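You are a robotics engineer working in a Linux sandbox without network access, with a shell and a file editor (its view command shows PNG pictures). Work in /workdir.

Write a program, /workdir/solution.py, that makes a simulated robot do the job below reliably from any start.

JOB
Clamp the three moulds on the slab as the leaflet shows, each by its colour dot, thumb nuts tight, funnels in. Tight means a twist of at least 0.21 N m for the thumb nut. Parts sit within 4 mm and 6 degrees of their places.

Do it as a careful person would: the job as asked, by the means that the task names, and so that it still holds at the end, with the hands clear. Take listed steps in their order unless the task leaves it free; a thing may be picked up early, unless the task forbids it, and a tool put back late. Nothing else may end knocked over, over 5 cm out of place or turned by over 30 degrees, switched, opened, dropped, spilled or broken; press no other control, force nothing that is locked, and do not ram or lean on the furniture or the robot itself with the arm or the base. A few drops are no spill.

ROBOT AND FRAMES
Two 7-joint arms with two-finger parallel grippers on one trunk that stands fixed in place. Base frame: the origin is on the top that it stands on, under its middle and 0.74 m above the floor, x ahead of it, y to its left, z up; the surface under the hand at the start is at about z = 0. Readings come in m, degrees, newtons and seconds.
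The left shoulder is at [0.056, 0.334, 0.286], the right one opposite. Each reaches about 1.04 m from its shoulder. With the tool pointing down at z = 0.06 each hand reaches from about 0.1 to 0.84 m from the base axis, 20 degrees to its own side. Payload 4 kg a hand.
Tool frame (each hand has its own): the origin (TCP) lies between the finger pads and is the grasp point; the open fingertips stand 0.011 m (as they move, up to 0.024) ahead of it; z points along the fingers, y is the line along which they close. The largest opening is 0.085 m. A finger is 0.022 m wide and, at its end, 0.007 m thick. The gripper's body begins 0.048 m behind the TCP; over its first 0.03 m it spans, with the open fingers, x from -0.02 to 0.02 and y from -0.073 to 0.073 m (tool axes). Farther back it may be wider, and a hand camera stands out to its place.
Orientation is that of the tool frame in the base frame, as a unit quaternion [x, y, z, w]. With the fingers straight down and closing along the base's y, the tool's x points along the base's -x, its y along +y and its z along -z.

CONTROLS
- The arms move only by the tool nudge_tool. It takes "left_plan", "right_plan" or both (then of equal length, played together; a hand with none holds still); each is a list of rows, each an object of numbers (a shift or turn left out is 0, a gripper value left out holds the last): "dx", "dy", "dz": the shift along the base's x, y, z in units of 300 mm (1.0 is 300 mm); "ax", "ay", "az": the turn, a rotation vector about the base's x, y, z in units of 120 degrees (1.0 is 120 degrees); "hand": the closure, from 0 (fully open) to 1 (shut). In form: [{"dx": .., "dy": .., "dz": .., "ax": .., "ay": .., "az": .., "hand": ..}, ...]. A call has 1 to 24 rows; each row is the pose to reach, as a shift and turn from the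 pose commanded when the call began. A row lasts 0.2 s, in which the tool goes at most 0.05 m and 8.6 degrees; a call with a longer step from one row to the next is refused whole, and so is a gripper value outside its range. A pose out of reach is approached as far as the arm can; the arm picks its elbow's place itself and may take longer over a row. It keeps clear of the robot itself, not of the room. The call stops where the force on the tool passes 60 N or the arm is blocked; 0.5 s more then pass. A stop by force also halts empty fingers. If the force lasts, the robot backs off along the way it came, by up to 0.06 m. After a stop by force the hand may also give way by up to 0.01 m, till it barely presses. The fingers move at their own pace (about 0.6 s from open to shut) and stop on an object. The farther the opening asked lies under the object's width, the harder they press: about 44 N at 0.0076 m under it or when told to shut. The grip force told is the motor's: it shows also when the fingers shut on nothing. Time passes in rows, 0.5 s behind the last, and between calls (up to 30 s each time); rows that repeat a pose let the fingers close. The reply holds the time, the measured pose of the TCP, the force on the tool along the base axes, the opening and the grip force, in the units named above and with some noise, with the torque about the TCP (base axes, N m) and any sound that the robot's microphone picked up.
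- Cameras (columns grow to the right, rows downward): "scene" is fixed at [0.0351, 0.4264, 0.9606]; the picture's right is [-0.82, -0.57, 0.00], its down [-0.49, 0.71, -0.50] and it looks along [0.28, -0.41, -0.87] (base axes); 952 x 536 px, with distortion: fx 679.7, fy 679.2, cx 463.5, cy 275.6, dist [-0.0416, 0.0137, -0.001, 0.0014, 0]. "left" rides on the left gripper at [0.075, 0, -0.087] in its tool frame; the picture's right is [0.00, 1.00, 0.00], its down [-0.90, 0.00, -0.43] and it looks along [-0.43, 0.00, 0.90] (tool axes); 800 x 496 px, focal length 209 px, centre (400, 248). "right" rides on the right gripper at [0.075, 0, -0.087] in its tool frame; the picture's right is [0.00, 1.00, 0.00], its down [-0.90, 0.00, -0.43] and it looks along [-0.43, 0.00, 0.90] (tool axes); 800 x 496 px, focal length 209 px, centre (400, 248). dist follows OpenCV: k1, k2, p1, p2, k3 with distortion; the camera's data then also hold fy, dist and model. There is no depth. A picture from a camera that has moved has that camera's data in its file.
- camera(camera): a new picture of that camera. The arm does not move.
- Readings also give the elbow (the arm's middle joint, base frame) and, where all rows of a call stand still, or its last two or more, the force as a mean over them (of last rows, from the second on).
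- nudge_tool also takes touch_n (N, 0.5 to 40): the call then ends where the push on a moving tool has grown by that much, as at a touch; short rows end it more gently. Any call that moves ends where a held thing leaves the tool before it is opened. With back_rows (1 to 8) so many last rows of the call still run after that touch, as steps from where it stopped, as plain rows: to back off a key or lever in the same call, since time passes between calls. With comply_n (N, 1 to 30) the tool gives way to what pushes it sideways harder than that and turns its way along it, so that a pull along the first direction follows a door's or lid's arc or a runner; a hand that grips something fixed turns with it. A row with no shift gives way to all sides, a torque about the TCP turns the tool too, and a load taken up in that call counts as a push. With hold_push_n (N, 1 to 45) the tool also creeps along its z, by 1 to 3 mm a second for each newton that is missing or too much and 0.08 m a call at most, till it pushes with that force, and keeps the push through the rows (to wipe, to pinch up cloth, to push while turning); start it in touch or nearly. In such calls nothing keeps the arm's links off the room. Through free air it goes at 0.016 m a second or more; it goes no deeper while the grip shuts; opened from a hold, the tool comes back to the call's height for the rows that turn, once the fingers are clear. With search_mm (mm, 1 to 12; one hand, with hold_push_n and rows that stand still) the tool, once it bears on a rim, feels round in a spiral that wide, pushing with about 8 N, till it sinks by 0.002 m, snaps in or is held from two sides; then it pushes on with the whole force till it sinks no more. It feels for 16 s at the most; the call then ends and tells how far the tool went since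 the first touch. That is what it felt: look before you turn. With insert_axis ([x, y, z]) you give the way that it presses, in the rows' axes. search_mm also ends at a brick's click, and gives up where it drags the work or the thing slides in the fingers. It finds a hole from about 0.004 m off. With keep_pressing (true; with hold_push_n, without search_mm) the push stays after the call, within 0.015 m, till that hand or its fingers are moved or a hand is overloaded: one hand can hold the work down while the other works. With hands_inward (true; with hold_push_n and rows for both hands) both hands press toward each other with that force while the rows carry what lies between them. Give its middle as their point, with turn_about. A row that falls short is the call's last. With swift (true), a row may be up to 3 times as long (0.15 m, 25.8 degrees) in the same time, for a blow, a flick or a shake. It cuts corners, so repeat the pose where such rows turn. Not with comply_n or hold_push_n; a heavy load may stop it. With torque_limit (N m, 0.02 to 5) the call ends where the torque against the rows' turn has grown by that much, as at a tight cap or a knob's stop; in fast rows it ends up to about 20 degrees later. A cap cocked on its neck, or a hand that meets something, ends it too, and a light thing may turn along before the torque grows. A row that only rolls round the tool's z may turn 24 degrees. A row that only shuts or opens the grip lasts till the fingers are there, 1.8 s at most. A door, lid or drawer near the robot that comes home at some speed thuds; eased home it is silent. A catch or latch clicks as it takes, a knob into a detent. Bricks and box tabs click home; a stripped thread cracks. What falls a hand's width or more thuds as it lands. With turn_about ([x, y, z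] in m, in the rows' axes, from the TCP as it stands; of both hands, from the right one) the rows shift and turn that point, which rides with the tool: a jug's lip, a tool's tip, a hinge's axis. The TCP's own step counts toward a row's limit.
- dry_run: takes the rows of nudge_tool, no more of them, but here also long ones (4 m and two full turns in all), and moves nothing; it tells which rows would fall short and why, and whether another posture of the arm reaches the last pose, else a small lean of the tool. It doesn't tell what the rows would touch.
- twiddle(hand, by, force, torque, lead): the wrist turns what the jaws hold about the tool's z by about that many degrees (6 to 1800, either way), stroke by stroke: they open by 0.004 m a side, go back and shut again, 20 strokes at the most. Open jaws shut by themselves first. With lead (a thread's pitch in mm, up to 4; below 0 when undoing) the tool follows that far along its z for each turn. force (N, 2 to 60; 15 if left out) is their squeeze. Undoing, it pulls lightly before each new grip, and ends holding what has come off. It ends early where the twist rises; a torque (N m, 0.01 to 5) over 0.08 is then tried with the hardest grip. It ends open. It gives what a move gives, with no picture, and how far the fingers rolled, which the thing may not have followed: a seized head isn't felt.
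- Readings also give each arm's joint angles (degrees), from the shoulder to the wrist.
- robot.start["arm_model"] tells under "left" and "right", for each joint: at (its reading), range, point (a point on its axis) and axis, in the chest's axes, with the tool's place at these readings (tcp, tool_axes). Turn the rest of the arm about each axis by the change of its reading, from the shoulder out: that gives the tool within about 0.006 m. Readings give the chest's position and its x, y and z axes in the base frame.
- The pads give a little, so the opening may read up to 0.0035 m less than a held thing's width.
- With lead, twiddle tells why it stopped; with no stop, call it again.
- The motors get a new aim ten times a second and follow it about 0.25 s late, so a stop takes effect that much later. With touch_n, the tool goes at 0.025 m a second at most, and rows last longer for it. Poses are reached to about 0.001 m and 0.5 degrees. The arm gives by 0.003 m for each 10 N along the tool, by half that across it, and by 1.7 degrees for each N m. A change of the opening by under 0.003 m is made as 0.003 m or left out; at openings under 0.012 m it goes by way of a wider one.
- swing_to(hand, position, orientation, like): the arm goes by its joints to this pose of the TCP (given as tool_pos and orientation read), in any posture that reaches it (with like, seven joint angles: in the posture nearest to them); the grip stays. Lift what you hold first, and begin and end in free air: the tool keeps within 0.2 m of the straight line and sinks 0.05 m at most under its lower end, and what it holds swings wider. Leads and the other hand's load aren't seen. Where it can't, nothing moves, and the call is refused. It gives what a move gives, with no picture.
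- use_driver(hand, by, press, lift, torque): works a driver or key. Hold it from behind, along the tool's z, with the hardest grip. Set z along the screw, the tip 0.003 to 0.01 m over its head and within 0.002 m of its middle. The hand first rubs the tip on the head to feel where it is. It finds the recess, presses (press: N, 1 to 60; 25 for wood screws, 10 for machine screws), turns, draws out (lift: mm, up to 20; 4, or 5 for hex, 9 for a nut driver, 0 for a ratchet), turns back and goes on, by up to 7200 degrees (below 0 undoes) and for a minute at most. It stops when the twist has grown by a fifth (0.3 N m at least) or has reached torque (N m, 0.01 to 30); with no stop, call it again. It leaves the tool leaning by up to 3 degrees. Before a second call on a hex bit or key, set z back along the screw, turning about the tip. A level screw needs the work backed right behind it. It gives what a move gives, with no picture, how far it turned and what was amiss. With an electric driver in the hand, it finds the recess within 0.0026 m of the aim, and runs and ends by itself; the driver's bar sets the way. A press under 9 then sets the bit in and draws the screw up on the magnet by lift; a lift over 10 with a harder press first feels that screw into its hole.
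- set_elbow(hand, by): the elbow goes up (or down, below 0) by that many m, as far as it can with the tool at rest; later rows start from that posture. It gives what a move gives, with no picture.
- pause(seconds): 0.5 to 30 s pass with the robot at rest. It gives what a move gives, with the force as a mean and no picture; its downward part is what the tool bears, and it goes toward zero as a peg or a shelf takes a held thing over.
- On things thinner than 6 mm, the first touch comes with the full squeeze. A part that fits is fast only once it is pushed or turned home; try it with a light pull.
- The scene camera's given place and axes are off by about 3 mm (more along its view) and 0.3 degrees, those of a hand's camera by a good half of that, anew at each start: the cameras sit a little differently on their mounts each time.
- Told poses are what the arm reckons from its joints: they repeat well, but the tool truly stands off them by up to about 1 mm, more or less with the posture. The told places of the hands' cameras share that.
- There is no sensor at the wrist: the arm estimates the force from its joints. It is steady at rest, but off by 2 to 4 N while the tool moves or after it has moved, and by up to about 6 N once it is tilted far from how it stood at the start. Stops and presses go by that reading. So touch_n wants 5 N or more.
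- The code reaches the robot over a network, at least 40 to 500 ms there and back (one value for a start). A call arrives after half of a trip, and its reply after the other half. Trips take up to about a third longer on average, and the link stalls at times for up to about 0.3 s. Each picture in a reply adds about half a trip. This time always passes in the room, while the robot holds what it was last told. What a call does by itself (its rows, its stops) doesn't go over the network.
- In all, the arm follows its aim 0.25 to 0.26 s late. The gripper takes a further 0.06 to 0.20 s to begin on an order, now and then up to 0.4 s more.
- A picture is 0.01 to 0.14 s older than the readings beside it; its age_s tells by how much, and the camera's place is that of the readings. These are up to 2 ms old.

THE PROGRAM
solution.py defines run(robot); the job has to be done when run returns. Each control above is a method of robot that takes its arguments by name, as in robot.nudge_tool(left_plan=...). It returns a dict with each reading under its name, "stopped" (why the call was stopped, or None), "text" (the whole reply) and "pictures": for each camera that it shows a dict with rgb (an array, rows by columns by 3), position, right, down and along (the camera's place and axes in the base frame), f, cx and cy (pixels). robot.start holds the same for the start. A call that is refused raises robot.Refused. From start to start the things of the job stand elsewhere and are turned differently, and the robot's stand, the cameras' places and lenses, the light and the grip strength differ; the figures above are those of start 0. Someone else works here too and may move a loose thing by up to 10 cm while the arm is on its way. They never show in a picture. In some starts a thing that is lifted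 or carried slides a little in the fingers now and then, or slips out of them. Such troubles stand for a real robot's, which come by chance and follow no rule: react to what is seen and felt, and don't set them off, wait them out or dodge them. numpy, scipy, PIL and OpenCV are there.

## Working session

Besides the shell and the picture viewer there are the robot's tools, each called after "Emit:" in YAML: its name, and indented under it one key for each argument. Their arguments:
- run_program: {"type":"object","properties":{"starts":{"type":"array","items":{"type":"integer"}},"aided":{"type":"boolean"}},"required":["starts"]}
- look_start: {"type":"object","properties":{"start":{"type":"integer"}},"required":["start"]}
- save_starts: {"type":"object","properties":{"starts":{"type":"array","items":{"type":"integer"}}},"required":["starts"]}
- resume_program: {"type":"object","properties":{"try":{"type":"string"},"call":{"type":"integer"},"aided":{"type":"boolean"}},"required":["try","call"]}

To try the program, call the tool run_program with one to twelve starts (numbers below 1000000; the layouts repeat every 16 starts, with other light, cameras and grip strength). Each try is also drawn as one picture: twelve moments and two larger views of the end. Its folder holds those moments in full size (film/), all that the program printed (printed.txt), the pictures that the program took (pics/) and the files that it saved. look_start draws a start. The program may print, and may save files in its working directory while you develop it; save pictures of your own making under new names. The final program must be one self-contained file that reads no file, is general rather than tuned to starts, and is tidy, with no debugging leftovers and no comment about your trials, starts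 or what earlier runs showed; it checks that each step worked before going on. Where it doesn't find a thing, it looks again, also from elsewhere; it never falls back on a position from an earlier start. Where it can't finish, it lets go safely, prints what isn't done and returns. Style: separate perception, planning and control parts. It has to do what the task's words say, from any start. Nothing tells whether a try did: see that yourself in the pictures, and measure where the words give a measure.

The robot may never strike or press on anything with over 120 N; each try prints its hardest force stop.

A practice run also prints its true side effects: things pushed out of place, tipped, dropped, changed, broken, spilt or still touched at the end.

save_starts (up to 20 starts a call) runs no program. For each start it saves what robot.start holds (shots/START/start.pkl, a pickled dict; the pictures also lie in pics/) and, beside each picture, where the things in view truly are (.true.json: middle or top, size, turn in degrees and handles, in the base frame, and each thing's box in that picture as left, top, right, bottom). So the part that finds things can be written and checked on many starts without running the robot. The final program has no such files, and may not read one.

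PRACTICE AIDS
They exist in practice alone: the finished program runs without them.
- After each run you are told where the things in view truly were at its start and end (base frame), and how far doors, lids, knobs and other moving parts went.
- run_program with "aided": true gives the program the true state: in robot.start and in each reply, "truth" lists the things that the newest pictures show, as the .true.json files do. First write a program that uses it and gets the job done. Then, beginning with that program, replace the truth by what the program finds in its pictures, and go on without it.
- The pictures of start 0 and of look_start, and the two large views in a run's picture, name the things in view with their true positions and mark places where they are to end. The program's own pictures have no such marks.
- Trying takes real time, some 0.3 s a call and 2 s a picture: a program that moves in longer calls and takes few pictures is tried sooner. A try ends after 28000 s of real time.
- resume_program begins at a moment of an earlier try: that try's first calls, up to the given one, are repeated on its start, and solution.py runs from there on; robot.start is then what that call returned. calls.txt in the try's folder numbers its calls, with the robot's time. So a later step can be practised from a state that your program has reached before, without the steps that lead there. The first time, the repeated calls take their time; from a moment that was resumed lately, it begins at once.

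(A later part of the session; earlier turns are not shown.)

```bash
cd /workdir; cat src/30_perception.py src/35_detection.py | tail -c +29501; cat src/36_fallen.py src/38_bench.py
```

```text
class FallenFinder:
    """Finds one part that may lie any way up, on the table or on other parts, from its silhouettes."""

    def __init__(self, views, area, known, kind, colour):
        self.views, self.area, self.known = views, area, known
        self.thing = Thing(kind, np.eye(4), colour)
        self.signs = [self.sign_map(view) for view in views]

    def sign_map(self, view):
        """A picture that is 1 where the part may show, below 0 where it does not and 0 where that cannot be told."""
        labels = view.open_labels
        own = labels == MATERIALS.index(self.thing.material)
        if self.thing.kind == "nut":
            own |= np.isin(labels, BRASS) & (cv2.dilate(np.uint8(own), np.ones((9, 9))) > 0)
        signs = np.where(own, 1.0, np.where(labels == MATERIALS.index("table"), -1.0, -0.4))
        for thing in sorted(self.known, key=lambda thing: thing.kind != "slab"):
            region = region_of(view, thing.solids(), 0.003) & own
            if thing.kind == "slab" and self.thing.material == "grey" and region.any():
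                shade = np.log(view.image.mean(2) + 4)
                contrast = (shade - np.median(shade[region])) * (1 if self.thing.kind == "funnel" else -1)
                inner = region_of(view, thing.solids()[:1], -0.002) & ~region_of(view, thing.solids()[1:], 0.003)
                signs[region] = np.where(contrast > 0.3, inner, -0.4)[region]
            elif thing.material == self.thing.material or thing.kind == "leaflet":
                signs[region] = -0.1
        return cv2.GaussianBlur(np.float32(np.where(labels == UNSEEN, 0, signs)), (0, 0), 0.8)

    def sample(self, view, signs, points):
        pixels = np.where(view.depth(points)[..., None] > 0.03, view.project(points), -9).astype(np.float32)
        return cv2.remap(signs, pixels, None, cv2.INTER_LINEAR)

    def spots(self):
        """The likeliest places for the part, as poses at its middle."""
        if self.thing.kind in LONG:
            top, spots = TopView(self.views, self.area), []
            for height in (0.008, 0.03, 0.06):
                solids = [solid.moved(shift(z=height - 0.008)) for solid in self.thing.shape.solids]
                spots += [shift(z=height) @ place for place in top.match(self.thing.material, (height,), solids, range(0, 180, 4), 2)]
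            return spots
        points = np.stack([grid(self.area, 0.004, height) for height in np.arange(0.012, 0.11, 0.01)], 2)
        votes = np.array([self.sample(view, signs, points.reshape(len(points), -1, 3)) for view, signs in zip(self.views, self.signs)])
        votes = (votes.sum(0) / (np.abs(votes).sum(0) + 1)).reshape(points.shape[:3])
        votes = ndimage.uniform_filter(votes, (5, 5, 1)) - 1.5 * points[..., 2]
        best, levels = votes.max(2), votes.argmax(2)
        peaks = np.argwhere((best == ndimage.maximum_filter(best, 15)) & (best > 0.1))
        return [pose(points[i, j, levels[i, j]]) for i, j in sorted(peaks, key=lambda peak: -best[tuple(peak)])[:4]]

    def coverage(self, middles, rotations):
        """For each pose, the share of the part's usual silhouette that lies on its own pixels, less that beside them."""
        shape, matrices = self.thing.shape, rotations.as_matrix().transpose(0, 2, 1)
        points = (shape.surface[:, :3] - shape.size[2] / 2 * Z) @ matrices + middles[:, None]
        patches = shape.surface[:, 3:] @ matrices
        total = 0
        for view, signs in zip(self.views, self.signs):
            facing = np.maximum((patches * unit(view.eye - middles)[:, None]).sum(2), 0)
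            total += (facing * self.sample(view, signs, points)).sum(1)
        usual = np.linalg.norm(shape.surface[:, 3:], axis=1).sum() / 4
        return total / len(self.views) / usual - 30 * np.maximum(-0.001 - points[..., 2].min(1), 0) - 2 * middles[:, 2]

    def settle(self, spot, rest):
        """The pose near a spot and a way to lie that covers the part's pixels best."""
        random, shape = np.random.default_rng(0), self.thing.shape
        is_long = self.thing.kind in LONG
        yaws = Rotation.from_euler("z", yaw_of(spot) + random.uniform(-1, 1, (600, 1)) * (3 if is_long else 180), degrees=True)
        rotations, middles = yaws * Rotation.from_matrix(rest[:3, :3]), np.tile(spot[:3, 3], (600, 1))
        for scale in (1, 0.7, 0.5, 0.4, 0.3, 0.2, 0.15, 0.1):
            turns = random.normal(0, scale, (600, 3)) * np.radians((18, 3, 2) if is_long else (15, 15, 15))
            rotations = rotations * Rotation.from_rotvec(turns)
            middles = middles + random.normal(0, 0.006 * scale, (600, 3))
            best = np.argsort(-self.coverage(middles, rotations))[:20].repeat(30)
            rotations, middles = rotations[best], middles[best]
        return pose(middles[0], rotations[0].as_matrix()) @ shift(z=-shape.size[2] / 2)

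    def judge(self, place):
        """Fit a rough pose to the edges; returns a merit and the thing."""
        thing = replace(self.thing, pose=place)
        solids = solids_of([other for other in self.known if distance(other.pose, place) < 0.3])
        turns = (6, 1, 1) if thing.kind in LONG else (6, 6, 15 if thing.kind == "nut" else 6)
        for _ in range(2):
            fit = fit_outline(self.views, thing, solids, spread_of(2.5, 2.5, 2.5, *turns), thing.pose @ shift(z=thing.shape.size[2] / 2))
            thing.pose = fit.pose
        coverage = self.coverage(thing.middle[None], Rotation.from_matrix(thing.pose[None, :3, :3]))[0]
        if fit.points < 25 or fit.agreement < GOOD_AGREEMENT or coverage < 0.15:
            return 0.0, thing
        return fit.agreement + coverage, thing

    def guesses(self):
        """A merit and a thing for each likely place, the best first; the merit is 0 where no outline fits."""
        rests = [rest for rest in RESTS[self.thing.kind] if quarter_turns(rest) < 2 or self.thing.kind == "funnel"]
        results = [max((self.judge(self.settle(spot, rest)) for rest in rests), key=lambda result: result[0]) for spot in self.spots()]
        guesses = []
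        for merit, thing in sorted(results, key=lambda result: -result[0]):
            if all(np.linalg.norm(thing.middle - other.middle) > 0.04 for _, other in guesses):
                guesses.append((merit, right_way_up(self.views, thing)))
        return guesses


def right_way_up(views, thing):
    """Turn a part whose outline is the same both ways up so that it agrees with the look of its faces."""
    height = {"block": BLOCK, "nut": NUT + 0.0048}.get(thing.kind, thing.shape.size[2])
    flipped = replace(thing, pose=thing.pose @ shift(z=height) @ turn(X, 180))
    if thing.kind == "bar":
        return min((thing, flipped), key=lambda option: tilt_of(option.pose))
    if thing.kind == "nut":
        return max((thing, flipped), key=lambda option: brass_share(views, option) + 0.15 * (tilt_of(option.pose) < 45))
    if thing.kind in SOFT:
        hollow_on_top = hollowness(views, thing) - hollowness(views, flipped)
        return flipped if hollow_on_top * (1 if thing.kind == "block" else -1) < 0 else thing
    return thing


def brass_share(views, nut):
    """How much of the brass boss under a nut shows where it should."""
    ring = circle(1.0, 16)
    points = apply(nut.pose, np.vstack([0.006 * ring - 0.0005 * Z, 0.0085 * ring + 0.002 * Z]))
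    shown = [view.labels_at(points[None])[0][view.shows(points, nut.solids(), 0.0)] for view in views]
    return np.isin(np.concatenate(shown), BRASS).sum() / (sum(map(len, shown)) + 8)


def hollowness(views, thing, radius=0.0095):
    """Above zero if the top of a mould half is hollow out to a radius, below zero if it is flat, zero if it is unseen."""
    inner, rim = (apply(thing.pose, circle(size, 24) + thing.shape.size[2] * Z) for size in (radius, 0.0175))
    total = 0.0
    for view in views:
        facing = unit(view.eye - inner[0]) @ thing.pose[:3, 2]
        if facing > 0.15 and view.shows(rim).mean() > 0.7:
            total += facing ** 2 * (np.median(view.shades(rim)) - view.shades(inner).mean() - 0.18)
    return total


# ============================================================================
# Perception: keeping track of the parts
# ============================================================================

PARTS = ([(kind, "") for kind in ("slab", "frame", "bar", "holder", "nut", "nut", "funnel", "funnel", "funnel")]
         + [(kind, colour) for kind in ("block", "cover") for colour in COLOURS])


def area_about(point, reach):
    return [span(2 * reach, middle) for middle in point[:2]]


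class Bench:
    """Where the parts are, as last seen."""

    def __init__(self):
        self.things, self.clutter, self.dots, self.last_seen = [], None, None, {}

    def all(self, kind, colour=""):
        return [thing for thing in self.things if (thing.kind, thing.colour) == (kind, colour)]

    def one(self, kind, colour=""):
        return next(iter(self.all(kind, colour)), None)

    def loose(self):
        return [thing for thing in self.things if not thing.fitted and thing.kind not in ("leaflet", "slab")]

    def missing(self):
        wanted = list(PARTS)
        for thing in self.things:
            if (thing.kind, thing.colour) in wanted:
                wanted.remove((thing.kind, thing.colour))
        return wanted

    def near(self, place, reach, *without):
        """The solids of the things within reach of a point."""
        return solids_of([thing for thing in self.things if np.linalg.norm(thing.middle - place)
                          < reach + thing.shape.size[0] / 2], *without)

    def add(self, thing):
        thing.pose = self.at_rest(thing, thing.pose)
        self.things.append(thing)
        if self.clutter:
            self.clutter.forget(thing)

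    def lose(self, thing):
        LOG("LOST", thing.name)
        self.things.remove(thing)
        self.last_seen[thing.kind, thing.colour] = thing.middle

    def at_rest(self, thing, place):
        """A fitted pose, set upright on what bears the part if it is nearly so."""
        middle, corners = apply(place, thing.shape.size[2] / 2 * Z), thing.shape.corners
        level = shift(*middle[:2], support_under(middle, self.things) if thing.kind == "funnel" else 0) @ turn(Z, yaw_of(place))
        return level if np.abs(apply(level, corners) - apply(place, corners))[:, 2].max() < 0.005 else place

    # Stock taking

    def find_missing(self, views, area=WORK_AREA):
        """Look for missing parts in their usual ways to lie."""
        for thing in Finder(views, area, self.things).find(self.missing()):
            self.add(thing)
        slab = self.one("slab")
        for flip in (0, 180) if slab and not self.dots else ():
            if dots := read_dots(views, replace(slab, pose=slab.pose @ turn(Z, flip))):
                self.dots, slab.pose = dots, slab.pose @ turn(Z, flip)
                break

    def recheck(self, views):
        """Give up the loose parts that these views do not show in their places, and follow the slab if it has moved."""
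        slab, spread = self.one("slab"), spread_of(3, 3, 1, 0.2, 0.2, 2)
        for thing in self.loose():
            if confirm(views, thing, [other for other in self.things if other is not thing], spread)[0] < GOOD_AGREEMENT - 0.1:
                self.lose(thing)
        if slab:
            for found in Finder(views, area_about(slab.middle, 0.4), self.loose()).find([("slab", "")]):
                self.move_slab(max(turns_of(found.pose, 2), key=lambda place: place[:3, 0] @ slab.pose[:3, 0]))

    def map_clutter(self, views):
        self.things = [thing for thing in self.things if thing.kind != "leaflet"]
        self.things += filter(None, [Clutter(views, self.things).find_leaflet(views)])
        self.clutter = Clutter(views, self.things)

    def move_slab(self, place):
        slab = self.one("slab")
        motion = shift(*place[:2, 3]) @ turn(Z, yaw_of(place)) @ inverse(slab.pose)
        for thing in [slab] + [thing for thing in self.things if thing.fitted]:
            thing.pose = motion @ thing.pose

    # Close looks

    def measure(self, view, thing, place, spread):
        """Fit a thing to one view, starting from a pose."""
        solids = self.near((view.eye + thing.middle) / 2, 0.2, thing)
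        return fit_outline([view], replace(thing, pose=place), solids, spread)

    def check_loose(self, view, thing, trusted):
        """Fit a loose part anew; returns whether it is there, or None if too little of it shows."""
        is_long = thing.shape.size[0] > 0.1
        if tilt_of(thing.pose) < 0.01:
            spread = spread_of(4, 4, 0.7, 0.2, 0.2, 0.2 if thing.kind == "funnel" else 2 if is_long else 6)
        else:
            spread = spread_of(3, 3, 1.5, 1, 1, 1.5) if is_long else spread_of(3.5, 3.5, 2, 4, 4, 8)
        fit = self.measure(view, thing, thing.pose, spread)
        if fit.points < 0.6 * len(thing.shape.outline(apply(inverse(thing.pose), view.eye))) and not (trusted and fit.points > 25):
            return None
        if fit.agreement < GOOD_AGREEMENT - 0.1:
            return False
        if trusted or (fit.agreement > 0.8 and fit.errors[:2].max() < 0.001):
            thing.pose = self.at_rest(thing, fit.pose)
        return not trusted or self.shows_its_face(view, thing)

    def shows_its_face(self, view, thing):
        """Whether a part that seems to be upright is not upside down, nor the other half of its mould."""
        if quarter_turns(thing.pose) or right_way_up([view], thing) is thing:
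            return True
        if thing.kind == "block" and hollowness([view], thing, 0.003) > 0:
            for half in [half for half in self.loose() if half.colour == thing.colour]:
                self.lose(half)
                self.add(Thing("cover" if half.kind == "block" else "block", half.pose, half.colour))
        return False

    def review(self, view, focus):
        """Check the loose parts about one of them, and look for any that has gone; returns whether that one showed."""
        around = [thing for thing in self.loose() if np.linalg.norm(thing.middle - focus.middle) < 0.15 + thing.shape.size[0] / 2]
        there = {thing: self.check_loose(view, thing, thing is focus) for thing in sorted(around, key=lambda t: -t.shape.size[0])}
        gone = [thing for thing in self.things if there.get(thing) is False]
        for thing in gone:
            self.lose(thing)
        if any(tilt_of(thing.pose) < 1 for thing in gone):
            self.find_missing([view], area_about(focus.middle, 0.25))
        return bool(there[focus])

    def sight(self, view, anchor):
        """The pose of the thing that takes a part, as this view shows it; None if it is not there."""
        slab, motion, shown = self.one("slab"), np.eye(4), False
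        steps = [(slab, 2.5)] if anchor is slab or anchor.fitted else []
        steps += [(anchor, 1 if anchor.fitted else 2.5)] if anchor is not slab else []
        for thing, play in steps:
            spread = spread_of(play, play, 0.5, 0.08, 0.08, min(play / thing.shape.size[0] / 10, 2))
            fit = self.measure(view, thing, motion @ thing.pose, spread)
            LOG("sight", thing.name, "%.2f" % fit.agreement, fit.points, D(*difference(motion @ thing.pose, fit.pose)), (fit.errors * [1e3, 1e3, 1e3, 57, 57, 57]).round(2))
            if fit.points >= 25 and fit.agreement > GOOD_AGREEMENT:
                motion, shown = fit.cautious @ inverse(thing.pose), True
            elif fit.points >= 60 and not shown:
                return None
        return motion @ anchor.pose

    def misfit(self, view, thing):
        """Follow the slab, then tell how far a fitted part is from its place (None if too little shows), and its pose."""
        slab, wanted = self.one("slab"), thing.pose
        if (seen := self.sight(view, slab)) is not None:
            wanted = seen @ inverse(slab.pose) @ wanted
            self.move_slab(seen)
        lean = min(0.2 / thing.shape.size[0], 3)
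        spin = {"nut": 15, "funnel": 0.1}.get(thing.kind, lean)
        fit = self.measure(view, thing, wanted, spread_of(1.5, 1.5, 2.5, lean, lean, spin))
        LOG("after:", thing.name, "%.2f" % fit.agreement, fit.points, D(*difference(wanted, fit.pose)), (fit.errors * [1e3, 1e3, 1e3, 57, 57, 57]).round(2))
        if fit.points < 20 or fit.agreement < GOOD_AGREEMENT - 0.1:
            return None if fit.points < 20 else np.inf, thing.pose
        errors = apply(fit.pose, thing.shape.corners) - apply(wanted, thing.shape.corners)
        return max(errors[:, 2].max(), np.linalg.norm(errors.mean(0)[:2])), fit.pose


def estimate_mount(views, slab, solids):
    """How a hand's camera is off its told place, from views of the slab with the hand turned differently."""
    places = [view.place for view in views]
    trial, spread = Thing("slab", slab.pose), np.r_[spread_of(9, 9, 0.01, 0.03, 0.03, 3), spread_of(2, 2, 2, 0.3, 0.3, 0.3)]
    fits = [fit_outline([view], slab, solids, spread_of(5, 5, 2.5, 0.3, 0.3, 1.5)) for view in views]
    drift = np.zeros(12)
    for width in (None, 1.5, 1.0, 0.7, 0.6):
        if width is None:
            trace = [Trace([view], Thing("slab", fit.pose), solids, 3) for view, fit in zip(views, fits)]
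            rates = np.vstack([np.hstack([part.rates(slab.pose), -part.rates(view.place)]) for part, view in zip(trace, views)])
            offsets = np.concatenate([(part.slopes * (part.points - apply(slab.pose @ inverse(fit.pose), part.points))).sum(1)
                                      for part, fit in zip(trace, fits)])
            drift += np.linalg.solve(rates.T @ rates + np.diag(0.16 / spread ** 2), rates.T @ offsets)
        else:
            trace = Trace(views, trial, solids, 4)
            of_camera = np.array([trace.rates(view.place) for view in views])[trace.view_index, np.arange(len(trace.points))]
            drift += trace.solve(np.hstack([trace.rates(slab.pose), -of_camera]), spread, drift, width)[0]
        trial.pose = slab.pose @ twist(drift[:6])
        for view, place in zip(views, places):
            view.place = place @ twist(drift[6:])
    return (twist(drift[6:]), trial.pose) if trace.agreement() > GOOD_AGREEMENT else None
```

```bash
cd /workdir; cat src/40_planning.py src/45_transfers.py
```

```text
# ============================================================================
# Planning: kinematics, clearance, routes and the choice of grasps
# ============================================================================

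SWIVELS = np.array([0, 15, -15, 30, -30, 50, -50, 70, -70])


class Chain:
    """One arm's kinematics; joint angles are in radians, one posture to a row."""

    def __init__(self, model, chest):
        self.reference, self.limits = np.radians(model["at"]), np.radians(model["range"])
        self.points, self.axes = np.array(model["point"]) + chest, unit(model["axis"])
        self.cross = np.array([np.cross(np.eye(3), axis) for axis in self.axes])
        self.tool = pose(np.array(model["tcp"]) + chest, Rotation.from_matrix(np.array(model["tool_axes"]).T).as_matrix())
        points, axes, tool = (value[0] for value in self.forward(np.zeros((1, 7))))
        self.signs, self.upright_tool = np.sign([axes[i, 2 - i % 2] for i in range(7)]), tool[:3, :3]
        self.shoulder = np.r_[points[0, :2], points[1, 2]]
        self.upper, self.fore, self.hand = np.diff([points[1, 2], points[3, 2], points[5, 2], tool[2, 3]])
        self.column = Solid.rod(self.shoulder * [1, 1, 0], self.shoulder, 0.05)

    def forward(self, joints):
        """Each joint's point and axis, and the tool's pose."""
        change, link = joints - self.reference, np.tile(np.eye(4), (len(joints), 1, 1))
        points, axes = np.empty((2, len(joints), 7, 3))
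        for i, cross in enumerate(self.cross):
            rotation = link[:, :3, :3]
            points[:, i], axes[:, i] = rotation @ self.points[i] + link[:, :3, 3], rotation @ self.axes[i]
            sine, cosine = np.sin(change[:, i, None, None]), np.cos(change[:, i, None, None])
            rotation[:] = rotation @ (np.eye(3) + sine * cross + (1 - cosine) * (cross @ cross))
            link[:, :3, 3] = points[:, i] - rotation @ self.points[i]
        return points, axes, link @ self.tool

    def tool_at(self, joints):
        return self.forward(joints[None])[2][0]

    def follow(self, joints, target, rounds=3):
        """The postures after the least joint motion to a pose, and whether each is valid there."""
        for _ in range(rounds):
            points, axes, tool = self.forward(joints)
            rotation = Rotation.from_matrix(target[:3, :3] @ tool[:, :3, :3].transpose(0, 2, 1)).as_rotvec()
            error = np.hstack([target[:3, 3] - tool[:, :3, 3], rotation])
            rates = np.concatenate([np.cross(axes, tool[:, None, :3, 3] - points), axes], 2)
            normal = rates.transpose(0, 2, 1) @ rates + 1e-5 * np.eye(6)
            joints = joints + (rates @ np.linalg.solve(normal, error[..., None]))[..., 0]
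        return joints, (np.abs(error).max(1) < 0.002) & (self.leeway(joints) > 2)

    def leeway(self, joints):
        """Degrees from the nearest joint limit or from the straight wrist and elbow."""
        to_limit = np.minimum(joints - self.limits[:, 0], self.limits[:, 1] - joints).min(-1)
        return np.degrees(np.minimum(to_limit, np.minimum(np.abs(joints[..., 5]) - 0.1, joints[..., 3] - 0.25)))

    def postures(self, target):
        """Postures that reach a pose, from elbow up to elbow well aside, with their swivels."""
        wrist = target[:3, 3] - self.hand * target[:3, 2] - self.shoulder
        reach = np.linalg.norm(wrist)
        if not 0.235 < reach < self.upper + self.fore - 0.004:
            return np.zeros((0, 7)), np.zeros(0)
        cosine = (self.upper ** 2 + reach ** 2 - self.fore ** 2) / (2 * self.upper * reach)
        aside, swivel = unit(np.cross(Z, wrist)), np.radians(SWIVELS)[:, None]
        outward = np.cos(swivel) * np.cross(wrist / reach, aside) + np.sin(swivel) * aside
        upper = cosine * wrist / reach + np.sqrt(1 - cosine ** 2) * outward
        fore = unit(wrist - self.upper * upper)
        hinge = unit(np.cross(upper, fore))
        shoulder = euler_zyz(np.stack([np.cross(hinge, upper), hinge, upper], 2))
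        leaning_back = np.abs(shoulder[:, 2]) > 2.2
        shoulder[leaning_back] = shoulder[leaning_back] * [1, -1, 1] - np.pi * np.sign(shoulder[leaning_back]) * [1, 0, 1]
        hand = euler_zyz(np.stack([np.cross(hinge, fore), hinge, fore], 1) @ target[:3, :3] @ self.upright_tool.T)
        joints = np.column_stack([shoulder, np.arccos((upper * fore).sum(1)), hand]) * self.signs
        joints, valid = self.follow(joints, target, 5)
        return joints[valid], SWIVELS[valid]

    def blockers(self, joints):
        """Generous solids about the column, the upper arm, the forearm and the hand."""
        points, _, tool = (value[0] for value in self.forward(joints[None]))
        return [Solid.rod(self.shoulder * [1, 1, 0], self.shoulder + 0.06 * Z, 0.056), Solid.rod(points[1], points[3], 0.065),
                Solid.rod(points[3], points[5], 0.06), Solid.rod(points[5], apply(tool, 0.03 * Z), 0.1)]

    def balls(self, joints, tool_balls):
        """Centres and radii of balls that cover the arm, then of those that ride on the tool."""
        points, axes, tool = self.forward(joints)
        centres = [points[:, i] + reach * axes[:, i] for i in (1, 3, 5) for reach in (-0.025, 0.025)]
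        centres += [points[:, i] + share * (points[:, i + 2] - points[:, i]) for i, count in ((1, 8), (3, 7))
                    for share in np.arange(1, count) / count]
        radii = [0.056] * 4 + [0.046] * 2 + [0.053] * 7 + [0.047] * 6
        riding = tool_balls[:, :3] @ tool[:, :3, :3].transpose(0, 2, 1) + tool[:, None, :3, 3]
        return np.concatenate([np.stack(centres, 1), riding], 1), np.r_[radii, tool_balls[:, 3]]


ARM_BALLS = 19
FAR_BALLS = np.r_[4:6, 16:ARM_BALLS]  # the arm's balls that can meet its own column


def euler_zyz(rotations):
    return np.column_stack([np.arctan2(rotations[:, 1, 2], rotations[:, 0, 2]),
                            np.arccos(np.clip(rotations[:, 2, 2], -1, 1)),
                            np.arctan2(rotations[:, 2, 1], -rotations[:, 2, 0])])


def load_balls(kind, in_tool):
    """Small balls along the edges of a held part, in the tool frame."""
    points = SHAPES[kind].edges[::4, :3]
    return np.column_stack([apply(in_tool, points), np.full(len(points), 0.001)])


class Space:
    """What one arm has to keep clear of."""

    def __init__(self, chain, things, clutter, other_chain, other_joints):
        self.chain, self.clutter = chain, clutter
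        self.solids = [solid for thing in things for solid in thing.solids()]
        self.centres = np.array([solid.place[:3, 3] for solid in self.solids]).reshape(-1, 3)
        self.extents = np.array([np.linalg.norm(solid.half) for solid in self.solids])
        self.body = TRUNK + [other_chain.column]
        centres, radii = other_chain.balls(other_joints[None], hand_balls(FULL_OPENING))
        self.other = np.column_stack([centres[0], radii])[radii > 0.012]

    def room(self, joints, tool_balls):
        """For each posture, the least free distance; the arm and the robot's body count with margins."""
        centres, radii = self.chain.balls(joints, tool_balls)
        padded = radii + np.where(np.arange(len(radii)) < ARM_BALLS, 0.012, np.where(radii > 0.02, 0.005, 0))
        gaps = np.minimum(centres[..., 2], self.clutter.gap(centres) if self.clutter else 1)
        gaps = np.minimum(gaps, np.minimum(centres[..., 0] + 0.35, 0.92 - np.abs(centres[..., 1])))
        low = (centres[..., 2] - padded).min(0) < 0.32
        if low.any() and self.solids:
            points = centres[:, low]
            outside = np.maximum(points.min((0, 1)) - self.centres, self.centres - points.max((0, 1))).max(1)
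            for index in np.flatnonzero(outside < self.extents + 0.1):
                gaps[:, low] = np.minimum(gaps[:, low], self.solids[index].gap(points))
        body = np.min([solid.gap(centres) for solid in self.body], 0)
        far = np.r_[FAR_BALLS, ARM_BALLS:len(radii)]
        body[:, far] = np.minimum(body[:, far], self.chain.column.gap(centres[:, far]))
        big = radii > 0.012
        apart = np.linalg.norm(centres[:, big, None] - self.other[:, :3], axis=3) - self.other[:, 3]
        body[:, big] = np.minimum(body[:, big], apart.min(2) - 0.02)
        return np.minimum(gaps - padded, body - radii - np.where(big, 0.008, 0.006)).min(1)

    def glide(self, joints, start, end, tool_balls):
        """The postures after a straight move of the tool, and the room on the way (-1 if it fails)."""
        offset, rotation = difference(start, end)
        steps = int(max(np.linalg.norm(offset) / 0.015, np.linalg.norm(rotation) / 5)) + 1
        way, valid = [joints], np.ones(len(joints), bool)
        for step in range(1, steps + 1):
            joints, reached = self.chain.follow(joints, between(start, end, step / steps))
            way.append(joints)
            valid &= reached
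        room = self.room(np.concatenate(way), tool_balls).reshape(steps + 1, -1).min(0)
        return joints, np.where(valid, room, -1.0)

    def can_swing(self, start, end, tool_balls, margin):
        """Whether the joints can go straight from one posture to another."""
        steps = int(np.abs((end - start) * [1, 1, 1, 1, 0.6, 0.6, 0.4]).max() / 0.035) + 3
        way = np.linspace(start, end, steps)
        tools = self.chain.forward(way)[2]
        if (tools[:, 2, 2] > max(tools[0, 2, 2], tools[-1, 2, 2], -0.8) + 0.15).any():
            return False
        needed = np.minimum(margin, self.room(way[[0, -1]], tool_balls) - 0.003)
        eased = np.array([np.linalg.norm(tools[:, :3, 3] - tools[i, :3, 3], axis=1) for i in (0, -1)])
        needed = np.minimum(margin, (needed[:, None] + 0.25 * eased).min(0))
        return all((self.room(way[i::4], tool_balls) > needed[i::4]).all() for i in range(min(4, steps)))

    def route(self, start, end, tool_balls):
        """Postures to swing through, ending with the given one, or None; a roomy route is tried first."""
        if self.can_swing(start, end, tool_balls, 0.022):
            return [end]
        stops = self.raised([start, (start + end) / 2, end])
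        if route := self.connect(start, end, stops, tool_balls, 0.022):
            return route
        scatter = np.random.default_rng(0).normal(0, 0.12, (60, 7)) * np.linspace(0.5, 3, 60)[:, None]
        extra = np.vstack([start + scatter[::2], end + scatter[1::2]])
        extra = extra[(self.chain.leeway(extra) > 5) & (self.chain.forward(extra)[2][:, 2, 2] < -0.5)]
        return self.connect(start, end, stops + list(extra), tool_balls, 0.007)

    def connect(self, start, end, stops, tool_balls, margin):
        """The shortest chain of free swings by way of some stops."""
        nodes = [start] + [stop for stop in stops if self.room(stop[None], tool_balls)[0] > margin] + [end]
        lengths, links = np.abs(np.array(nodes)[:, None] - np.array(nodes)).max(2) + 0.25, {}
        for _ in range(200):
            before = shortest_path(lengths, directed=False, indices=0, return_predecessors=True)[1]
            path = [len(nodes) - 1]
            while before[path[0]] >= 0:
                path.insert(0, before[path[0]])
            if len(path) == 1:
                return None
            for pair in zip(path, path[1:]):
                if pair not in links:
                    links[pair] = self.can_swing(nodes[pair[0]], nodes[pair[1]], tool_balls, margin)
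                if not links[pair]:
                    lengths[pair] = lengths[pair[::-1]] = 0
                    break
            else:
                return [nodes[index] for index in path[1:]]
        return None

    def raised(self, postures):
        """Possible stops on a route: above the given postures, and drawn to a handy reach."""
        stops = []
        for joints in postures:
            tool = self.chain.tool_at(joints)
            outward = (tool[:3, 3] - self.chain.shoulder) * [1, 1, 0]
            for rise, reach in itertools.product((0.04, 0.1, 0.2, 0.32), (None, 0.3, 0.48)):
                target = shift(z=rise) @ tool
                if reach is not None:
                    target = inverse(along(-tool[:3, 2])) @ pose(rotation=tool[:3, :3])
                    target[:3, 3] = tool[:3, 3] + unit(outward) * reach - outward + rise * Z
                moved = joints[None]
                for share in (0.25, 0.5, 0.75, 1):
                    moved, valid = self.chain.follow(moved, between(tool, target, share))
                if valid[0]:
                    stops.append(moved[0])
        return stops

    def stances(self, target, tool_balls, way=np.zeros(3), load=None):
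        """The postures, a way back from a pose, from which the tool can go straight to it, with their costs."""
        joints, swivels = self.chain.postures(target)
        if len(joints):
            valid = self.room(joints, tool_balls) > 0
            joints, swivels = joints[valid], swivels[valid]
        if not len(joints):
            return joints, np.zeros(0)
        back, room = self.glide(joints, target, pose(way) @ target, tool_balls)
        for share in () if load is None else (0.5, 0.75, 1):
            room = np.minimum(room, self.room(joints + share * (back - joints), load))
        spare = np.minimum(self.room(joints + 0.25 * (back - joints), tool_balls), self.room(back, tool_balls))
        leeway = np.minimum(self.chain.leeway(joints), self.chain.leeway(back))
        costs = np.abs(swivels) / 60 + np.maximum(0, 15 - leeway) / 6 + np.maximum(0, 0.012 - spare) / 0.006
        return back[room > 0], costs[room > 0]


@dataclass(eq=False)
class Grasp:
    tool: np.ndarray  # the tool's pose in the part's frame
    width: float
    cost: float


@dataclass
class Seat:
    """Where a part goes: poses on an anchor (or on the table), how deep it slides in and how high a rim surrounds it."""

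    anchor: Thing | None
    places: list
    depth: float = 0.0
    rim: float = 0.0

    def pose(self, place):
        return self.anchor.pose @ place if self.anchor else place


@dataclass(eq=False)
class Stance:
    """An arm's posture a straight way back from a pose of the tool, and the opening that fits there."""

    joints: np.ndarray
    tool: np.ndarray
    way: np.ndarray
    opening: float
    cost: float


@dataclass
class Transfer:
    side: str
    grasp: Grasp
    pick: Stance
    put: Stance
    seat: Seat
    place: np.ndarray
    cost: float


STEEPEST_HAND, STEEPEST_CLOSING = 65, 35
TIPPING_TILT = 58  # from which a bar that is set on its long edge falls flat
# For each kind: the height of the middle of what is gripped, and how far the fingertips stay above its foot.
GRIPS = {"frame": (RAIL / 2, 0.0025), "bar": (BAR / 2, 0.0025), "block": (BLOCK / 2, 0.0045),
         "cover": (COVER / 2, 0.0045), "nut": (0.011, 0.004), "funnel": (CUP, 0.003)}


def spin_of(kind, place):
    """The turn about its own axis that gives a round part a level y."""
    return turn(Z, np.degrees(np.arctan2(place[2, 1], place[2, 0])) * (kind in ROUND and tilt_of(place) > 1))


def closings_of(kind, start):
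    """The lines along which the fingers can close on a part: a turn whose y is that line, the width and a cost."""
    length, width, height = SHAPES[kind].size
    if kind in ROUND:
        return [(place, 0.030 if kind == "nut" else width, 0) for place in turns_of(spin_of(kind, start), 12)]
    lines = [(np.eye(4), width, 0), (turn(X, 90), height, 2)] + [(turn(Z, 90), length, 1)] * (kind in SOFT)
    return [(place, across, cost) for line, across, cost in lines for place in turns_of(line, 2)]


def grasps_of(kind, start, end, rim=0.0):
    """The grasps that reach a part from above, with the fingertips over its foot, in both of two poses."""
    (height, floor), ups = GRIPS[kind], np.array([start[2, :3], end[2, :3]])
    feet = (SHAPES[kind].corners @ ups.T).min(0) + [floor, max(floor, rim + 0.0025)]
    offsets = [(0 * Z, 0)] + [(0.012 * ups[0], 2)] * (kind in SOFT) + [(-0.006 * Z, 1.5), (-0.011 * Z, 3)] * (kind == "funnel")
    offsets += [(x * X, abs(x) / 0.03) for x in (-0.06, -0.03, 0.03, 0.06)] * (kind in LONG)
    grasps = []
    for (line, width, cost), pitch in itertools.product(closings_of(kind, start), range(0, 360, 15)):
        tool = line @ DOWN @ turn(Y, pitch)
        slopes, leans = np.abs(ups @ tool[:3, 1]), np.array([angle(tool[:3, 2], -up) for up in ups])
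        if leans.max() > STEEPEST_HAND or slopes.max() > np.sin(np.radians(STEEPEST_CLOSING)):
            continue
        levels = feet + np.abs(ups @ tool[:3, 0]) * FINGER_WIDTH / 2 + slopes * (width / 2 + 0.008)
        for offset, extra in offsets:
            tip = height * Z + offset + 0.009 * tool[:3, 2]
            for up, level in zip(ups, levels):
                tip = tip + max(level - tip @ up, 0) * up
            if -0.006 < (tip - height * Z) @ tool[:3, 2] < 0.012 and (ups @ tip > levels - 0.001).all():
                place = pose(tip) @ tool @ shift(z=-finger_reach(width))
                grasps.append(Grasp(place, width, cost + extra + 4 * slopes.sum() + ((leans / 25) ** 1.5).sum()))
    return grasps


def rests_of(kind, start, turns):
    """The poses, so many quarter turns from upright, in which a part can be left on the table."""
    rests = [rest for rest in RESTS[kind][kind == "funnel":] if quarter_turns(rest) == turns]
    if kind == "bar" and quarter_turns(start) == 1:
        rests = [turn(X, side * TIPPING_TILT) @ turn(X, flip) for side in (-1, 1) for flip in (0, 180)]
    elif turns == 1:
        rests = [spun for rest in rests for spun in turns_of(rest @ spin_of(kind, start).T, 12 if kind in ROUND else 2)]
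    return [resting(kind, rest) for rest in rests]


class Planner:
    """Chooses the arm, the grasp and the postures for moving one part; the idle arm is taken to be parked."""

    CARRY_HEIGHT = STUD_TOP + 0.025

    def __init__(self, bench, chains, parks, postures, thing):
        self.bench, self.thing, self.postures, self.known = bench, thing, postures, {}
        self.others = [other for other in bench.things if other is not thing]
        self.spaces = {side: Space(chains[side], self.others, bench.clutter, chains[other], parks[other])
                       for side, other in itertools.permutations(chains)}

    def ways(self, place, tool, taking):
        """The ways back from a grasp: straight up, less far up, and along the hand if the part lies free."""
        foot = apply(place, self.thing.shape.corners)[:, 2].min()
        upward, backward = [max(self.CARRY_HEIGHT - foot, 0.06) * Z, 0.045 * Z], [-0.08 * tool[:3, 2]]
        if not taking or (foot > 0.005 and tilt_of(place) < 10):
            return upward
        return backward + upward if abs(tool[2, 1]) > 0.15 else upward + backward

    def stances(self, side, place, grasp, taking):
        """The stances for taking the part from a place or for leaving it there, the best first."""
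        tool = place @ grasp.tool
        key = (side, taking, grasp.width, *np.round(tool[:3].ravel(), 4))
            self.known[key], space = [], self.spaces[side]
            load = load_balls(self.thing.kind, inverse(grasp.tool)) if taking else None
            for tighter, gap in enumerate((0.018, 0.011, 0.006) if taking else (0.008, 0.005)):
                balls = hand_balls(grasp.width + gap)
                for rank, way in enumerate(self.ways(place, tool, taking) if len(space.stances(tool, balls)[0]) else ()):
                    joints, costs = space.stances(tool, balls, way, load)
                    self.known[key] += [Stance(joints[i], tool, way, grasp.width + gap, costs[i] + rank + 0.7 * tighter)
                                        for i in np.argsort(costs)[:3]]
                    if len(joints):
                        break
                if self.known[key]:
                    break

    def holds(self, start, seat):
        """Pairs of side and grasp for going from a pose to a seat; a nut is put on its stud with the hand square to it."""
        grasps = grasps_of(self.thing.kind, start, seat.pose(seat.places[0]), seat.rim)
        if self.thing.kind == "nut" and seat.anchor:
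            grasps = [grasp for grasp in grasps if angle(grasp.tool[:3, 2], -Z) < 1]
        holds = [(side, replace(grasp, cost=grasp.cost + 3 * self.troubles(side, grasp))) for grasp in grasps for side in self.spaces]
        return sorted(holds, key=lambda hold: hold[1].cost)

    def troubles(self, side, grasp):
        """How often a hold like this one has gone wrong."""
        return sum(side == other and np.linalg.norm(difference(grasp.tool, tool)[1]) < 35 for other, tool in self.thing.shunned)

    def transfers(self, start, seat, holds, slack=0.0):
        """Transfers from a pose to a seat with some of these holds, the cheapest first."""
        found = []
        for side, grasp in holds:
            if grasp.cost + 0.5 > min([transfer.cost for transfer in found], default=np.inf) + slack:
                continue
            for pick, place in itertools.product(self.stances(side, start, grasp, True), seat.places):
                for put in self.stances(side, seat.pose(place), grasp, False):
                    travel = np.abs(pick.joints - self.postures[side]).max() / 5 + np.abs(put.joints - pick.joints).max() / 3
                    found.append(Transfer(side, grasp, pick, put, seat, place, grasp.cost + pick.cost + put.cost + travel))
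        return sorted(found, key=lambda transfer: transfer.cost)

    def routable(self, transfers):
        """The first transfer for which there are routes to the part and on to its seat."""
        for transfer in transfers[:20]:
            space, pick, put = self.spaces[transfer.side], transfer.pick, transfer.put
            loaded = np.vstack([hand_balls(transfer.grasp.width), load_balls(self.thing.kind, inverse(transfer.grasp.tool))])
            if (space.route(pick.joints, put.joints, loaded)
                    and space.route(self.postures[transfer.side], pick.joints, hand_balls(pick.opening))):
                return transfer
        return None

    def direct(self, seat):
        holds = self.holds(self.thing.pose, seat)
        return (self.routable(self.transfers(self.thing.pose, seat, holds)[::2])
                or self.routable(self.transfers(self.thing.pose, seat, holds, 4)[::7]))

    def relay(self, seat):
        """A transfer to a free spot on the table, turning the part towards upright if it can, from where it can go on."""
        kind, start, turns = self.thing.kind, self.thing.pose, quarter_turns(self.thing.pose)
        for count in (turns - 1, max(turns, kind == "funnel")):
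            options = [(takes, rest) for rest in rests_of(kind, start, count) if (takes := self.takes(Seat(None, [rest])))]
            for takes, rest in sorted(options, key=lambda option: option[0][0][1].cost)[:2]:
                found = []
                for spot in self.free_spots(rest):
                    first = self.transfers(start, Seat(None, [spot]), takes)
                    second = first and (first if kind == "bar" and turns else self.onward(spot, seat))
                    found += [replace(first[0], cost=first[0].cost + second[0].cost)] if second else []
                    if len(found) == 8:
                        break
                if transfer := self.routable(sorted(found, key=lambda transfer: transfer.cost)):
                    return transfer
        return None

    def set_down(self, side, grasp):
        """A stance from which the part, held with a grasp, can be left on bare table; None if there is none."""
        kind, space = self.thing.kind, self.spaces[side]
        loaded = np.vstack([hand_balls(grasp.width), load_balls(kind, inverse(grasp.tool))])
        spins = turns_of(spin_of(kind, inverse(grasp.tool)).T, 4)
        rests = [resting(kind, rest @ spin) for rest in RESTS[kind] for spin in (spins if quarter_turns(rest) == 1 else spins[:1])]
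        for spot in self.free_spots(min(rests, key=lambda rest: (rest @ grasp.tool)[2, 2])):
            for stance in self.stances(side, spot, grasp, False)[:1]:
                if space.route(self.postures[side], stance.joints, loaded):
                    return stance
        return None

    def takes(self, seat):
        """The best few holds with which the part can be taken where it lies."""
        start = self.thing.pose
        return list(itertools.islice((hold for hold in self.holds(start, seat) if self.stances(hold[0], start, hold[1], True)), 6))

    def onward(self, spot, seat):
        """The next transfers from a spot on the table: to the seat, or else a quarter turn nearer to upright."""
        middle = pose(apply(spot, self.thing.shape.size[2] / 2 * Z) * [1, 1, 0])
        seats = [seat] + [Seat(None, [place @ rest for place in turns_of(middle, 8)])
                          for rest in rests_of(self.thing.kind, spot, quarter_turns(spot) - 1)]
        return next(filter(None, (self.transfers(spot, option, self.holds(spot, option)[:16]) for option in seats)), [])

    def free_spots(self, rest):
        """Poses for the part on bare table, those at a handy reach and near both ends of its way first."""
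        solids, slab = solids_of(self.others) + TRUNK, self.bench.one("slab")
        solids += [space.chain.column for space in self.spaces.values()]
        spots = grid(((0.15, 0.66), (-0.55, 0.56)), 0.04).reshape(-1, 3)
        room = np.min([solid.gap(spots + 0.01 * Z) for solid in solids] + [self.bench.clutter.gap(spots)], 0)
        reach = np.min([np.abs(np.linalg.norm((spots - space.chain.shoulder)[:, :2], axis=1) - 0.4) for space in self.spaces.values()], 0)
        costs = (np.linalg.norm(spots - self.thing.middle, axis=1) + np.linalg.norm(spots - slab.middle, axis=1)
                 + 2 * reach - 5 * np.minimum(room, 0.1))
        chosen = []
        for spot in spots[np.argsort(costs)]:
            if len(chosen) < 12 and all(np.linalg.norm(spot - other) > 0.07 for other in chosen):
                for place in turns_of(pose(spot), 16 if self.thing.kind in LONG else 8):
                    points = apply(place @ rest, self.thing.shape.edges[::2, :3])
                    clearance = min([solid.gap(points).min() for solid in solids] + [self.bench.clutter.gap(points).min()])
                    if clearance > 0.025 and self.bench.clutter.is_over_table(1.3 * points - 0.3 * spot):
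                        if not chosen or (chosen[-1] != spot).any():
                            chosen.append(spot)
                        yield place @ rest
```

```bash
cd /workdir; cat src/50_control.py src/70_job.py dev/hooks.py
```

```text
# ============================================================================
# Control: the arms' moves, grips and pictures
# ============================================================================

class Trouble(Exception):
    """A step did not go as planned."""


class Moved(Trouble):
    """The bench is no longer as it was last surveyed."""


class Link:
    """Passes calls to the robot and keeps its latest readings."""

    def __init__(self, robot):
        self.robot, self.readings = robot, robot.start

    def call(self, control, **arguments):
        try:
            reply = getattr(self.robot, control)(**arguments)
        except self.robot.Refused as refusal:
            raise Trouble(f"{control} was refused: {refusal}") from refusal
        if "left_tool_pos" in reply:
            self.readings = reply
        if "left the tool" in (reply.get("stopped") or ""):
            raise Trouble("the part slipped out of the fingers")
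        return reply


class Arm:
    """One arm with its gripper and its camera."""

    def __init__(self, link, side):
        self.link, self.side = link, side
        start = link.robot.start
        self.chain = Chain(start["arm_model"][side], np.array(start["chest position"]))
        self.other = self.mount_error = None
        self.bias = np.zeros(3)  # of the tool's reading against the camera's told place

    def reading(self, name):
        return self.link.readings[f"{self.side}_{name}"]

    @property
    def pose(self):
        return pose(self.reading("tool_pos") + self.bias, Rotation.from_quat(self.reading("orientation")).as_matrix())

    @property
    def joints(self):
        return np.radians(self.reading("joint angles"))

    @property
    def opening(self):
        return float(self.reading("finger_gap"))

    @staticmethod
    def row(offset=(0, 0, 0), rotation=(0, 0, 0), closure=None):
        values = np.r_[np.array(offset) / 0.3, np.array(rotation) / 120]
        row = dict(zip(("dx", "dy", "dz", "ax", "ay", "az"), map(float, values)))
        return row if closure is None else {**row, "hand": float(closure)}

    def play(self, rows, **options):
        return self.link.call("nudge_tool", **{f"{self.side}_plan": rows}, **options)

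    def nudge(self, offset=(0, 0, 0), rotation=(0, 0, 0), step=0.035, **options):
        """Shift and turn the tool; returns why it stopped early, or None."""
        offset, rotation = np.array(offset, float), np.array(rotation, float)
        count = int(max(np.linalg.norm(offset) / step, np.linalg.norm(rotation) / 7)) + 1
        calls = (count - 1) // 24 + 1
        shares = np.arange(1, -(-count // calls) + 1) / -(-count // calls) / calls
        for _ in range(calls):
            reply = self.play([self.row(share * offset, share * rotation) for share in shares], **options)
            if reply["stopped"]:
                return reply["stopped"]
        return None

    def move(self, target, step=0.035):
        """Go straight to a pose through free air."""
        stopped = self.nudge(*difference(self.pose, target), step)
        offset, rotation = difference(self.pose, target)
        if stopped or np.linalg.norm(offset) > 0.005 or np.linalg.norm(rotation) > 2:
            raise Trouble(f"the {self.side} hand did not get there ({stopped or 'out of reach'})")

    def swing(self, joints):
        """Go by the joints to a posture, in stages short enough to keep near the straight line."""
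        start, end = self.joints, joints
        way = self.chain.forward(np.linspace(start, end, 21))[2][:, :3, 3]
        bow = np.linalg.norm(way - np.linspace(way[0], way[-1], 21), axis=1).max()
        if bow > 0.12 or way[:, 2].min() < min(way[0, 2], way[-1, 2]) - 0.025:
            self.swing((start + end) / 2)
            self.swing(end)
            return
        target = self.chain.tool_at(end)
        reply = self.link.call("swing_to", hand=self.side, position=target[:3, 3].tolist(), like=np.degrees(end).tolist(),
                               orientation=Rotation.from_matrix(target[:3, :3]).as_quat().tolist())
        if reply["stopped"] or distance(self.pose, target) > 0.01:
            raise Trouble(f"the {self.side} arm did not finish its swing ({reply['stopped']})")

    def align(self, target, tolerance=0.0003):
        """Take out the small error that a move leaves."""
        for _ in range(3):
            offset, rotation = difference(self.pose, target)
            if np.linalg.norm(offset) < tolerance and np.linalg.norm(rotation) < 0.25:
                return
            self.nudge(offset, rotation)

    def creep(self, point, step, force=8):
        """Go straight to a point, or until the hand meets something; returns whether it did."""
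        return bool(self.nudge(point - self.pose[:3, 3], step=step, touch_n=force))

    def lower(self, height, step):
        """Go straight down to a height, or until the hand meets something; returns whether it did."""
        return self.creep(np.r_[self.pose[:2, 3], height], step)

    def feel_in(self):
        """Let the held part bear lightly on a rim and feel round; returns whether it sank."""
        height = self.pose[2, 3]
        reply = self.play([self.row()] * 2, hold_push_n=8, search_mm=3, insert_axis=[0, 0, -1])
        return bool(reply["stopped"]) and height - self.pose[2, 3] > 0.0015

    def screw(self, torque):
        """Turn the nut between the jaws down its stud; returns whether its twist reached the torque."""
        for _ in range(8):
            reply = self.link.call("twiddle", hand=self.side, by=1800, force=15, torque=torque, lead=1.25)
            LOG("twiddle", reply["text"][reply["text"].index("chest axes"):].split("\n", 1)[-1][:300], self.opening, self.pose[2, 3])
            if reply["stopped"]:
                return "torque asked for" in reply["stopped"]
        return False

    def settle(self):
        self.link.call("pause", seconds=1.0)

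    def set_opening(self, opening):
        if abs(opening - self.opening) > 0.001:
            self.play([self.row(closure=np.clip(1 - opening / FULL_OPENING, 0, 1))] * 2)

    def look(self):
        """A view from the hand's camera."""
        picture = self.link.call("camera", camera=self.side)["pictures"][self.side]
        axes = np.column_stack([picture[name] for name in ("right", "down", "along")])
        place = pose(picture["position"], Rotation.from_matrix(axes).as_matrix())
        tool = place @ inverse(CAMERA_MOUNT)
        self.bias = tool[:3, 3] - self.reading("tool_pos")
        blockers = [solid.moved(tool) for solid in hand_solids(self.opening)] + self.chain.blockers(self.joints)[:-1]
        blockers += self.other.chain.blockers(self.other.joints) + [Solid(s.place, s.half + 0.004, s.is_round) for s in TRUNK]
        return View(picture, place if self.mount_error is None else place @ self.mount_error, tool, blockers)


# ============================================================================
# The job
# ============================================================================

MOST_TROUBLES, MOST_TRANSFERS = 9, 80  # for one step, and for the whole job


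def leaflet_steps(bench):
    """The leaflet's steps in their order, each as a part's kind, its colour and its seat."""
    slab = bench.one("slab")
    yield "frame", "", Seat(slab, turns_of(shift(z=FRAME_FOOT), 2), STUD_TOP - FRAME_FOOT)
    frame = bench.one("frame")
    for colour, x in zip(bench.dots, STATIONS):
        sense = np.sign(frame.pose[:3, 0] @ slab.pose[:3, 0])
        yield "block", colour, Seat(frame, turns_of(shift(sense * x), 2), RAIL, RAIL)
    for colour in bench.dots:
        yield "cover", colour, Seat(bench.one("block", colour), turns_of(shift(z=BLOCK), 2), PIN)
    yield "bar", "", Seat(slab, turns_of(shift(z=BAR_TOP - BAR), 2), STUD_TOP - BAR_TOP + BAR)
    for x in (-STUD_X, STUD_X):
        yield "nut", "", Seat(slab, turns_of(shift(x, 0, BAR_TOP), 12), STUD_TOP - BAR_TOP)
    for x in STATIONS:
        yield "funnel", "", Seat(bench.one("bar"), turns_of(shift(x, 0, BAR - SPOUT), 12), SPOUT)


def next_step(bench):
    """The first step whose seat has no part fitted in it, or None."""
    for kind, colour, seat in leaflet_steps(bench):
        if not any(thing.fitted and distance(thing.pose, seat.pose(seat.places[0])) < 0.02 for thing in bench.all(kind, colour)):
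            return kind, colour, seat
    return None


def funnels_on(bench, thing):
    """The loose funnels that stand or lie on a part."""
    below = thing.solids()[0]
    return [funnel for funnel in bench.all("funnel") if not funnel.fitted and thing.kind == "bar"
            and below.gap(funnel.corners * [1, 1, 0] + below.place[2, 3] * Z).min() < 0.004]


def holder_seat(bench, funnel):
    """The holder's free holes."""
    holder, others = bench.one("holder"), [other for other in bench.all("funnel") if other is not funnel]
    if holder is None:
        raise Moved("the holder is not where it was")
    free = [x for x in STATIONS if all(np.linalg.norm((other.middle - apply(holder.pose, x * X))[:2]) > 0.04 for other in others)]
    if not free:
        raise Moved("the holder has no free hole")
    return Seat(holder, [place for x in free for place in turns_of(shift(x, 0, HOLDER - SPOUT), 12)], SPOUT)


def work_on(fitter, kind, colour, seat):
    """Do the next thing that a step needs: find its part, clear it, turn it or seat it."""
    bench = fitter.bench
    for lost in [part for part in bench.missing() if part in bench.last_seen]:
        fitter.search(*lost)
    things = [thing for thing in bench.all(kind, colour) if not thing.fitted]
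    if not things:
        fitter.search(kind, colour)
        if all(thing.fitted for thing in bench.all(kind, colour)):
            raise Trouble(f"the {f'{colour} {kind}'.strip()} is not to be found")
        return
    things.sort(key=lambda thing: distance(thing.pose, seat.pose(seat.places[0])))
    if in_the_way := funnels_on(bench, things[0]):
        things, seat = in_the_way[:1], holder_seat(bench, in_the_way[0])
    fitter.carry_out(*fitter.plan(things, seat))


def assemble(fitter):
    bench, troubles, is_stale = fitter.bench, [], True
    for _ in range(MOST_TRANSFERS):
        try:
            if is_stale:
                fitter.take_stock()
            if not bench.dots:
                raise Moved("the slab and its dots are not to be found")
            is_stale, step = False, next_step(bench)
            if step is None:
                fitter.check_funnels()
                return
            work_on(fitter, *step)
        except Trouble as trouble:
            print(trouble)
            LOG("TROUBLE", trouble)
            with suppress(Trouble):
                fitter.recover()
            troubles.append(sum(thing.fitted for thing in bench.things))
            if troubles.count(troubles[-1]) >= MOST_TROUBLES:
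                return
            is_stale = isinstance(trouble, Moved) or troubles.count(troubles[-1]) % 3 == 0


def run(robot):
    fitter = Fitter(robot)
    assemble(fitter)
    for arm in fitter.arms.values():
        with suppress(Trouble):
            fitter.park(arm)
    undone = [f"{colour} {kind}".strip() for kind, colour in PARTS if kind in GRIPS]
    for thing in fitter.bench.things:
        if thing.fitted:
            undone.remove(thing.name)
    print("Not fitted: " + ", ".join(undone) if undone else "The moulds are clamped and the funnels are in.")

import pickle as _pickle
_log=open('log.txt','w'); _state={'clock':0,'n':0,'calls':0}
def LOG(*a): print('%4.0f #%d'%(_state['clock'],_state['calls']),*a,file=_log,flush=True)
def D(o,r): return 'd[%s] r[%s]'%(' '.join('%.1f'%v for v in np.array(o)*1e3),' '.join('%.1f'%v for v in r))
def P6(T): return D(*difference(np.eye(4),T))
def DRAW(view,things,tag):
    _state['n']+=1; k=2
    im=cv2.resize((255*(view.image/255).clip(0,1)**0.75).astype(np.uint8)[:,:,::-1],None,fx=k,fy=k,interpolation=cv2.INTER_CUBIC)
    for t in things:
        rows=t.shape.outline(apply(inverse(t.pose),view.eye)); P=apply(t.pose,rows[:,:3])
        ok=view.shows(P,solids_of(things,t))
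        for u in view.project(P[ok]): cv2.circle(im,tuple(np.round(((u+.5)*k-.5)*4).astype(int).tolist()),4,(0,0,255),-1,shift=2)
    cv2.imwrite('o%03d_%s.jpg'%(_state['n'],tag),im[:800,250:1350])
    _pickle.dump(dict(image=view.rgb,f=view.focal,place=view.place,tool=view.tool,blockers=[(s.place,s.half,s.is_round) for s in view.blockers],things=[(t.kind,t.pose,t.colour,t.fitted) for t in things],call=_state['calls']),open('o%03d.pkl'%_state['n'],'wb'))
    LOG('  pic o%03d'%_state['n'])
_vinit=View.__init__
def _vi(self,picture,*a): _vinit(self,picture,*a); self.rgb=cv2.imencode('.png',picture['rgb'])[1]
View.__init__=_vi
_call=Link.call
def _c(self,control,**a):
    r=_call(self,control,**a); _state['clock']=self.readings['clock']; _state['calls']+=1
    if r.get('stopped'): LOG('  stopped',control,r['stopped'])
    for w in ('leant','heard','sound','out of reach'):
        if w in r['text'] and control!='dry_run': i=r['text'].index(w); LOG('  TEXT',r['text'][max(0,i-60):i+100].replace('\n',' '))
    return r
Link.call=_c
import traceback as _tb
_work=work_on
def work_on(*a):
    try: return _work(*a)
    except (ValueError,IndexError,TypeError,AttributeError,NameError,KeyError,cv2.error) as e:
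        LOG('BUG',_tb.format_exc()); raise Trouble('bug %r'%e)
```

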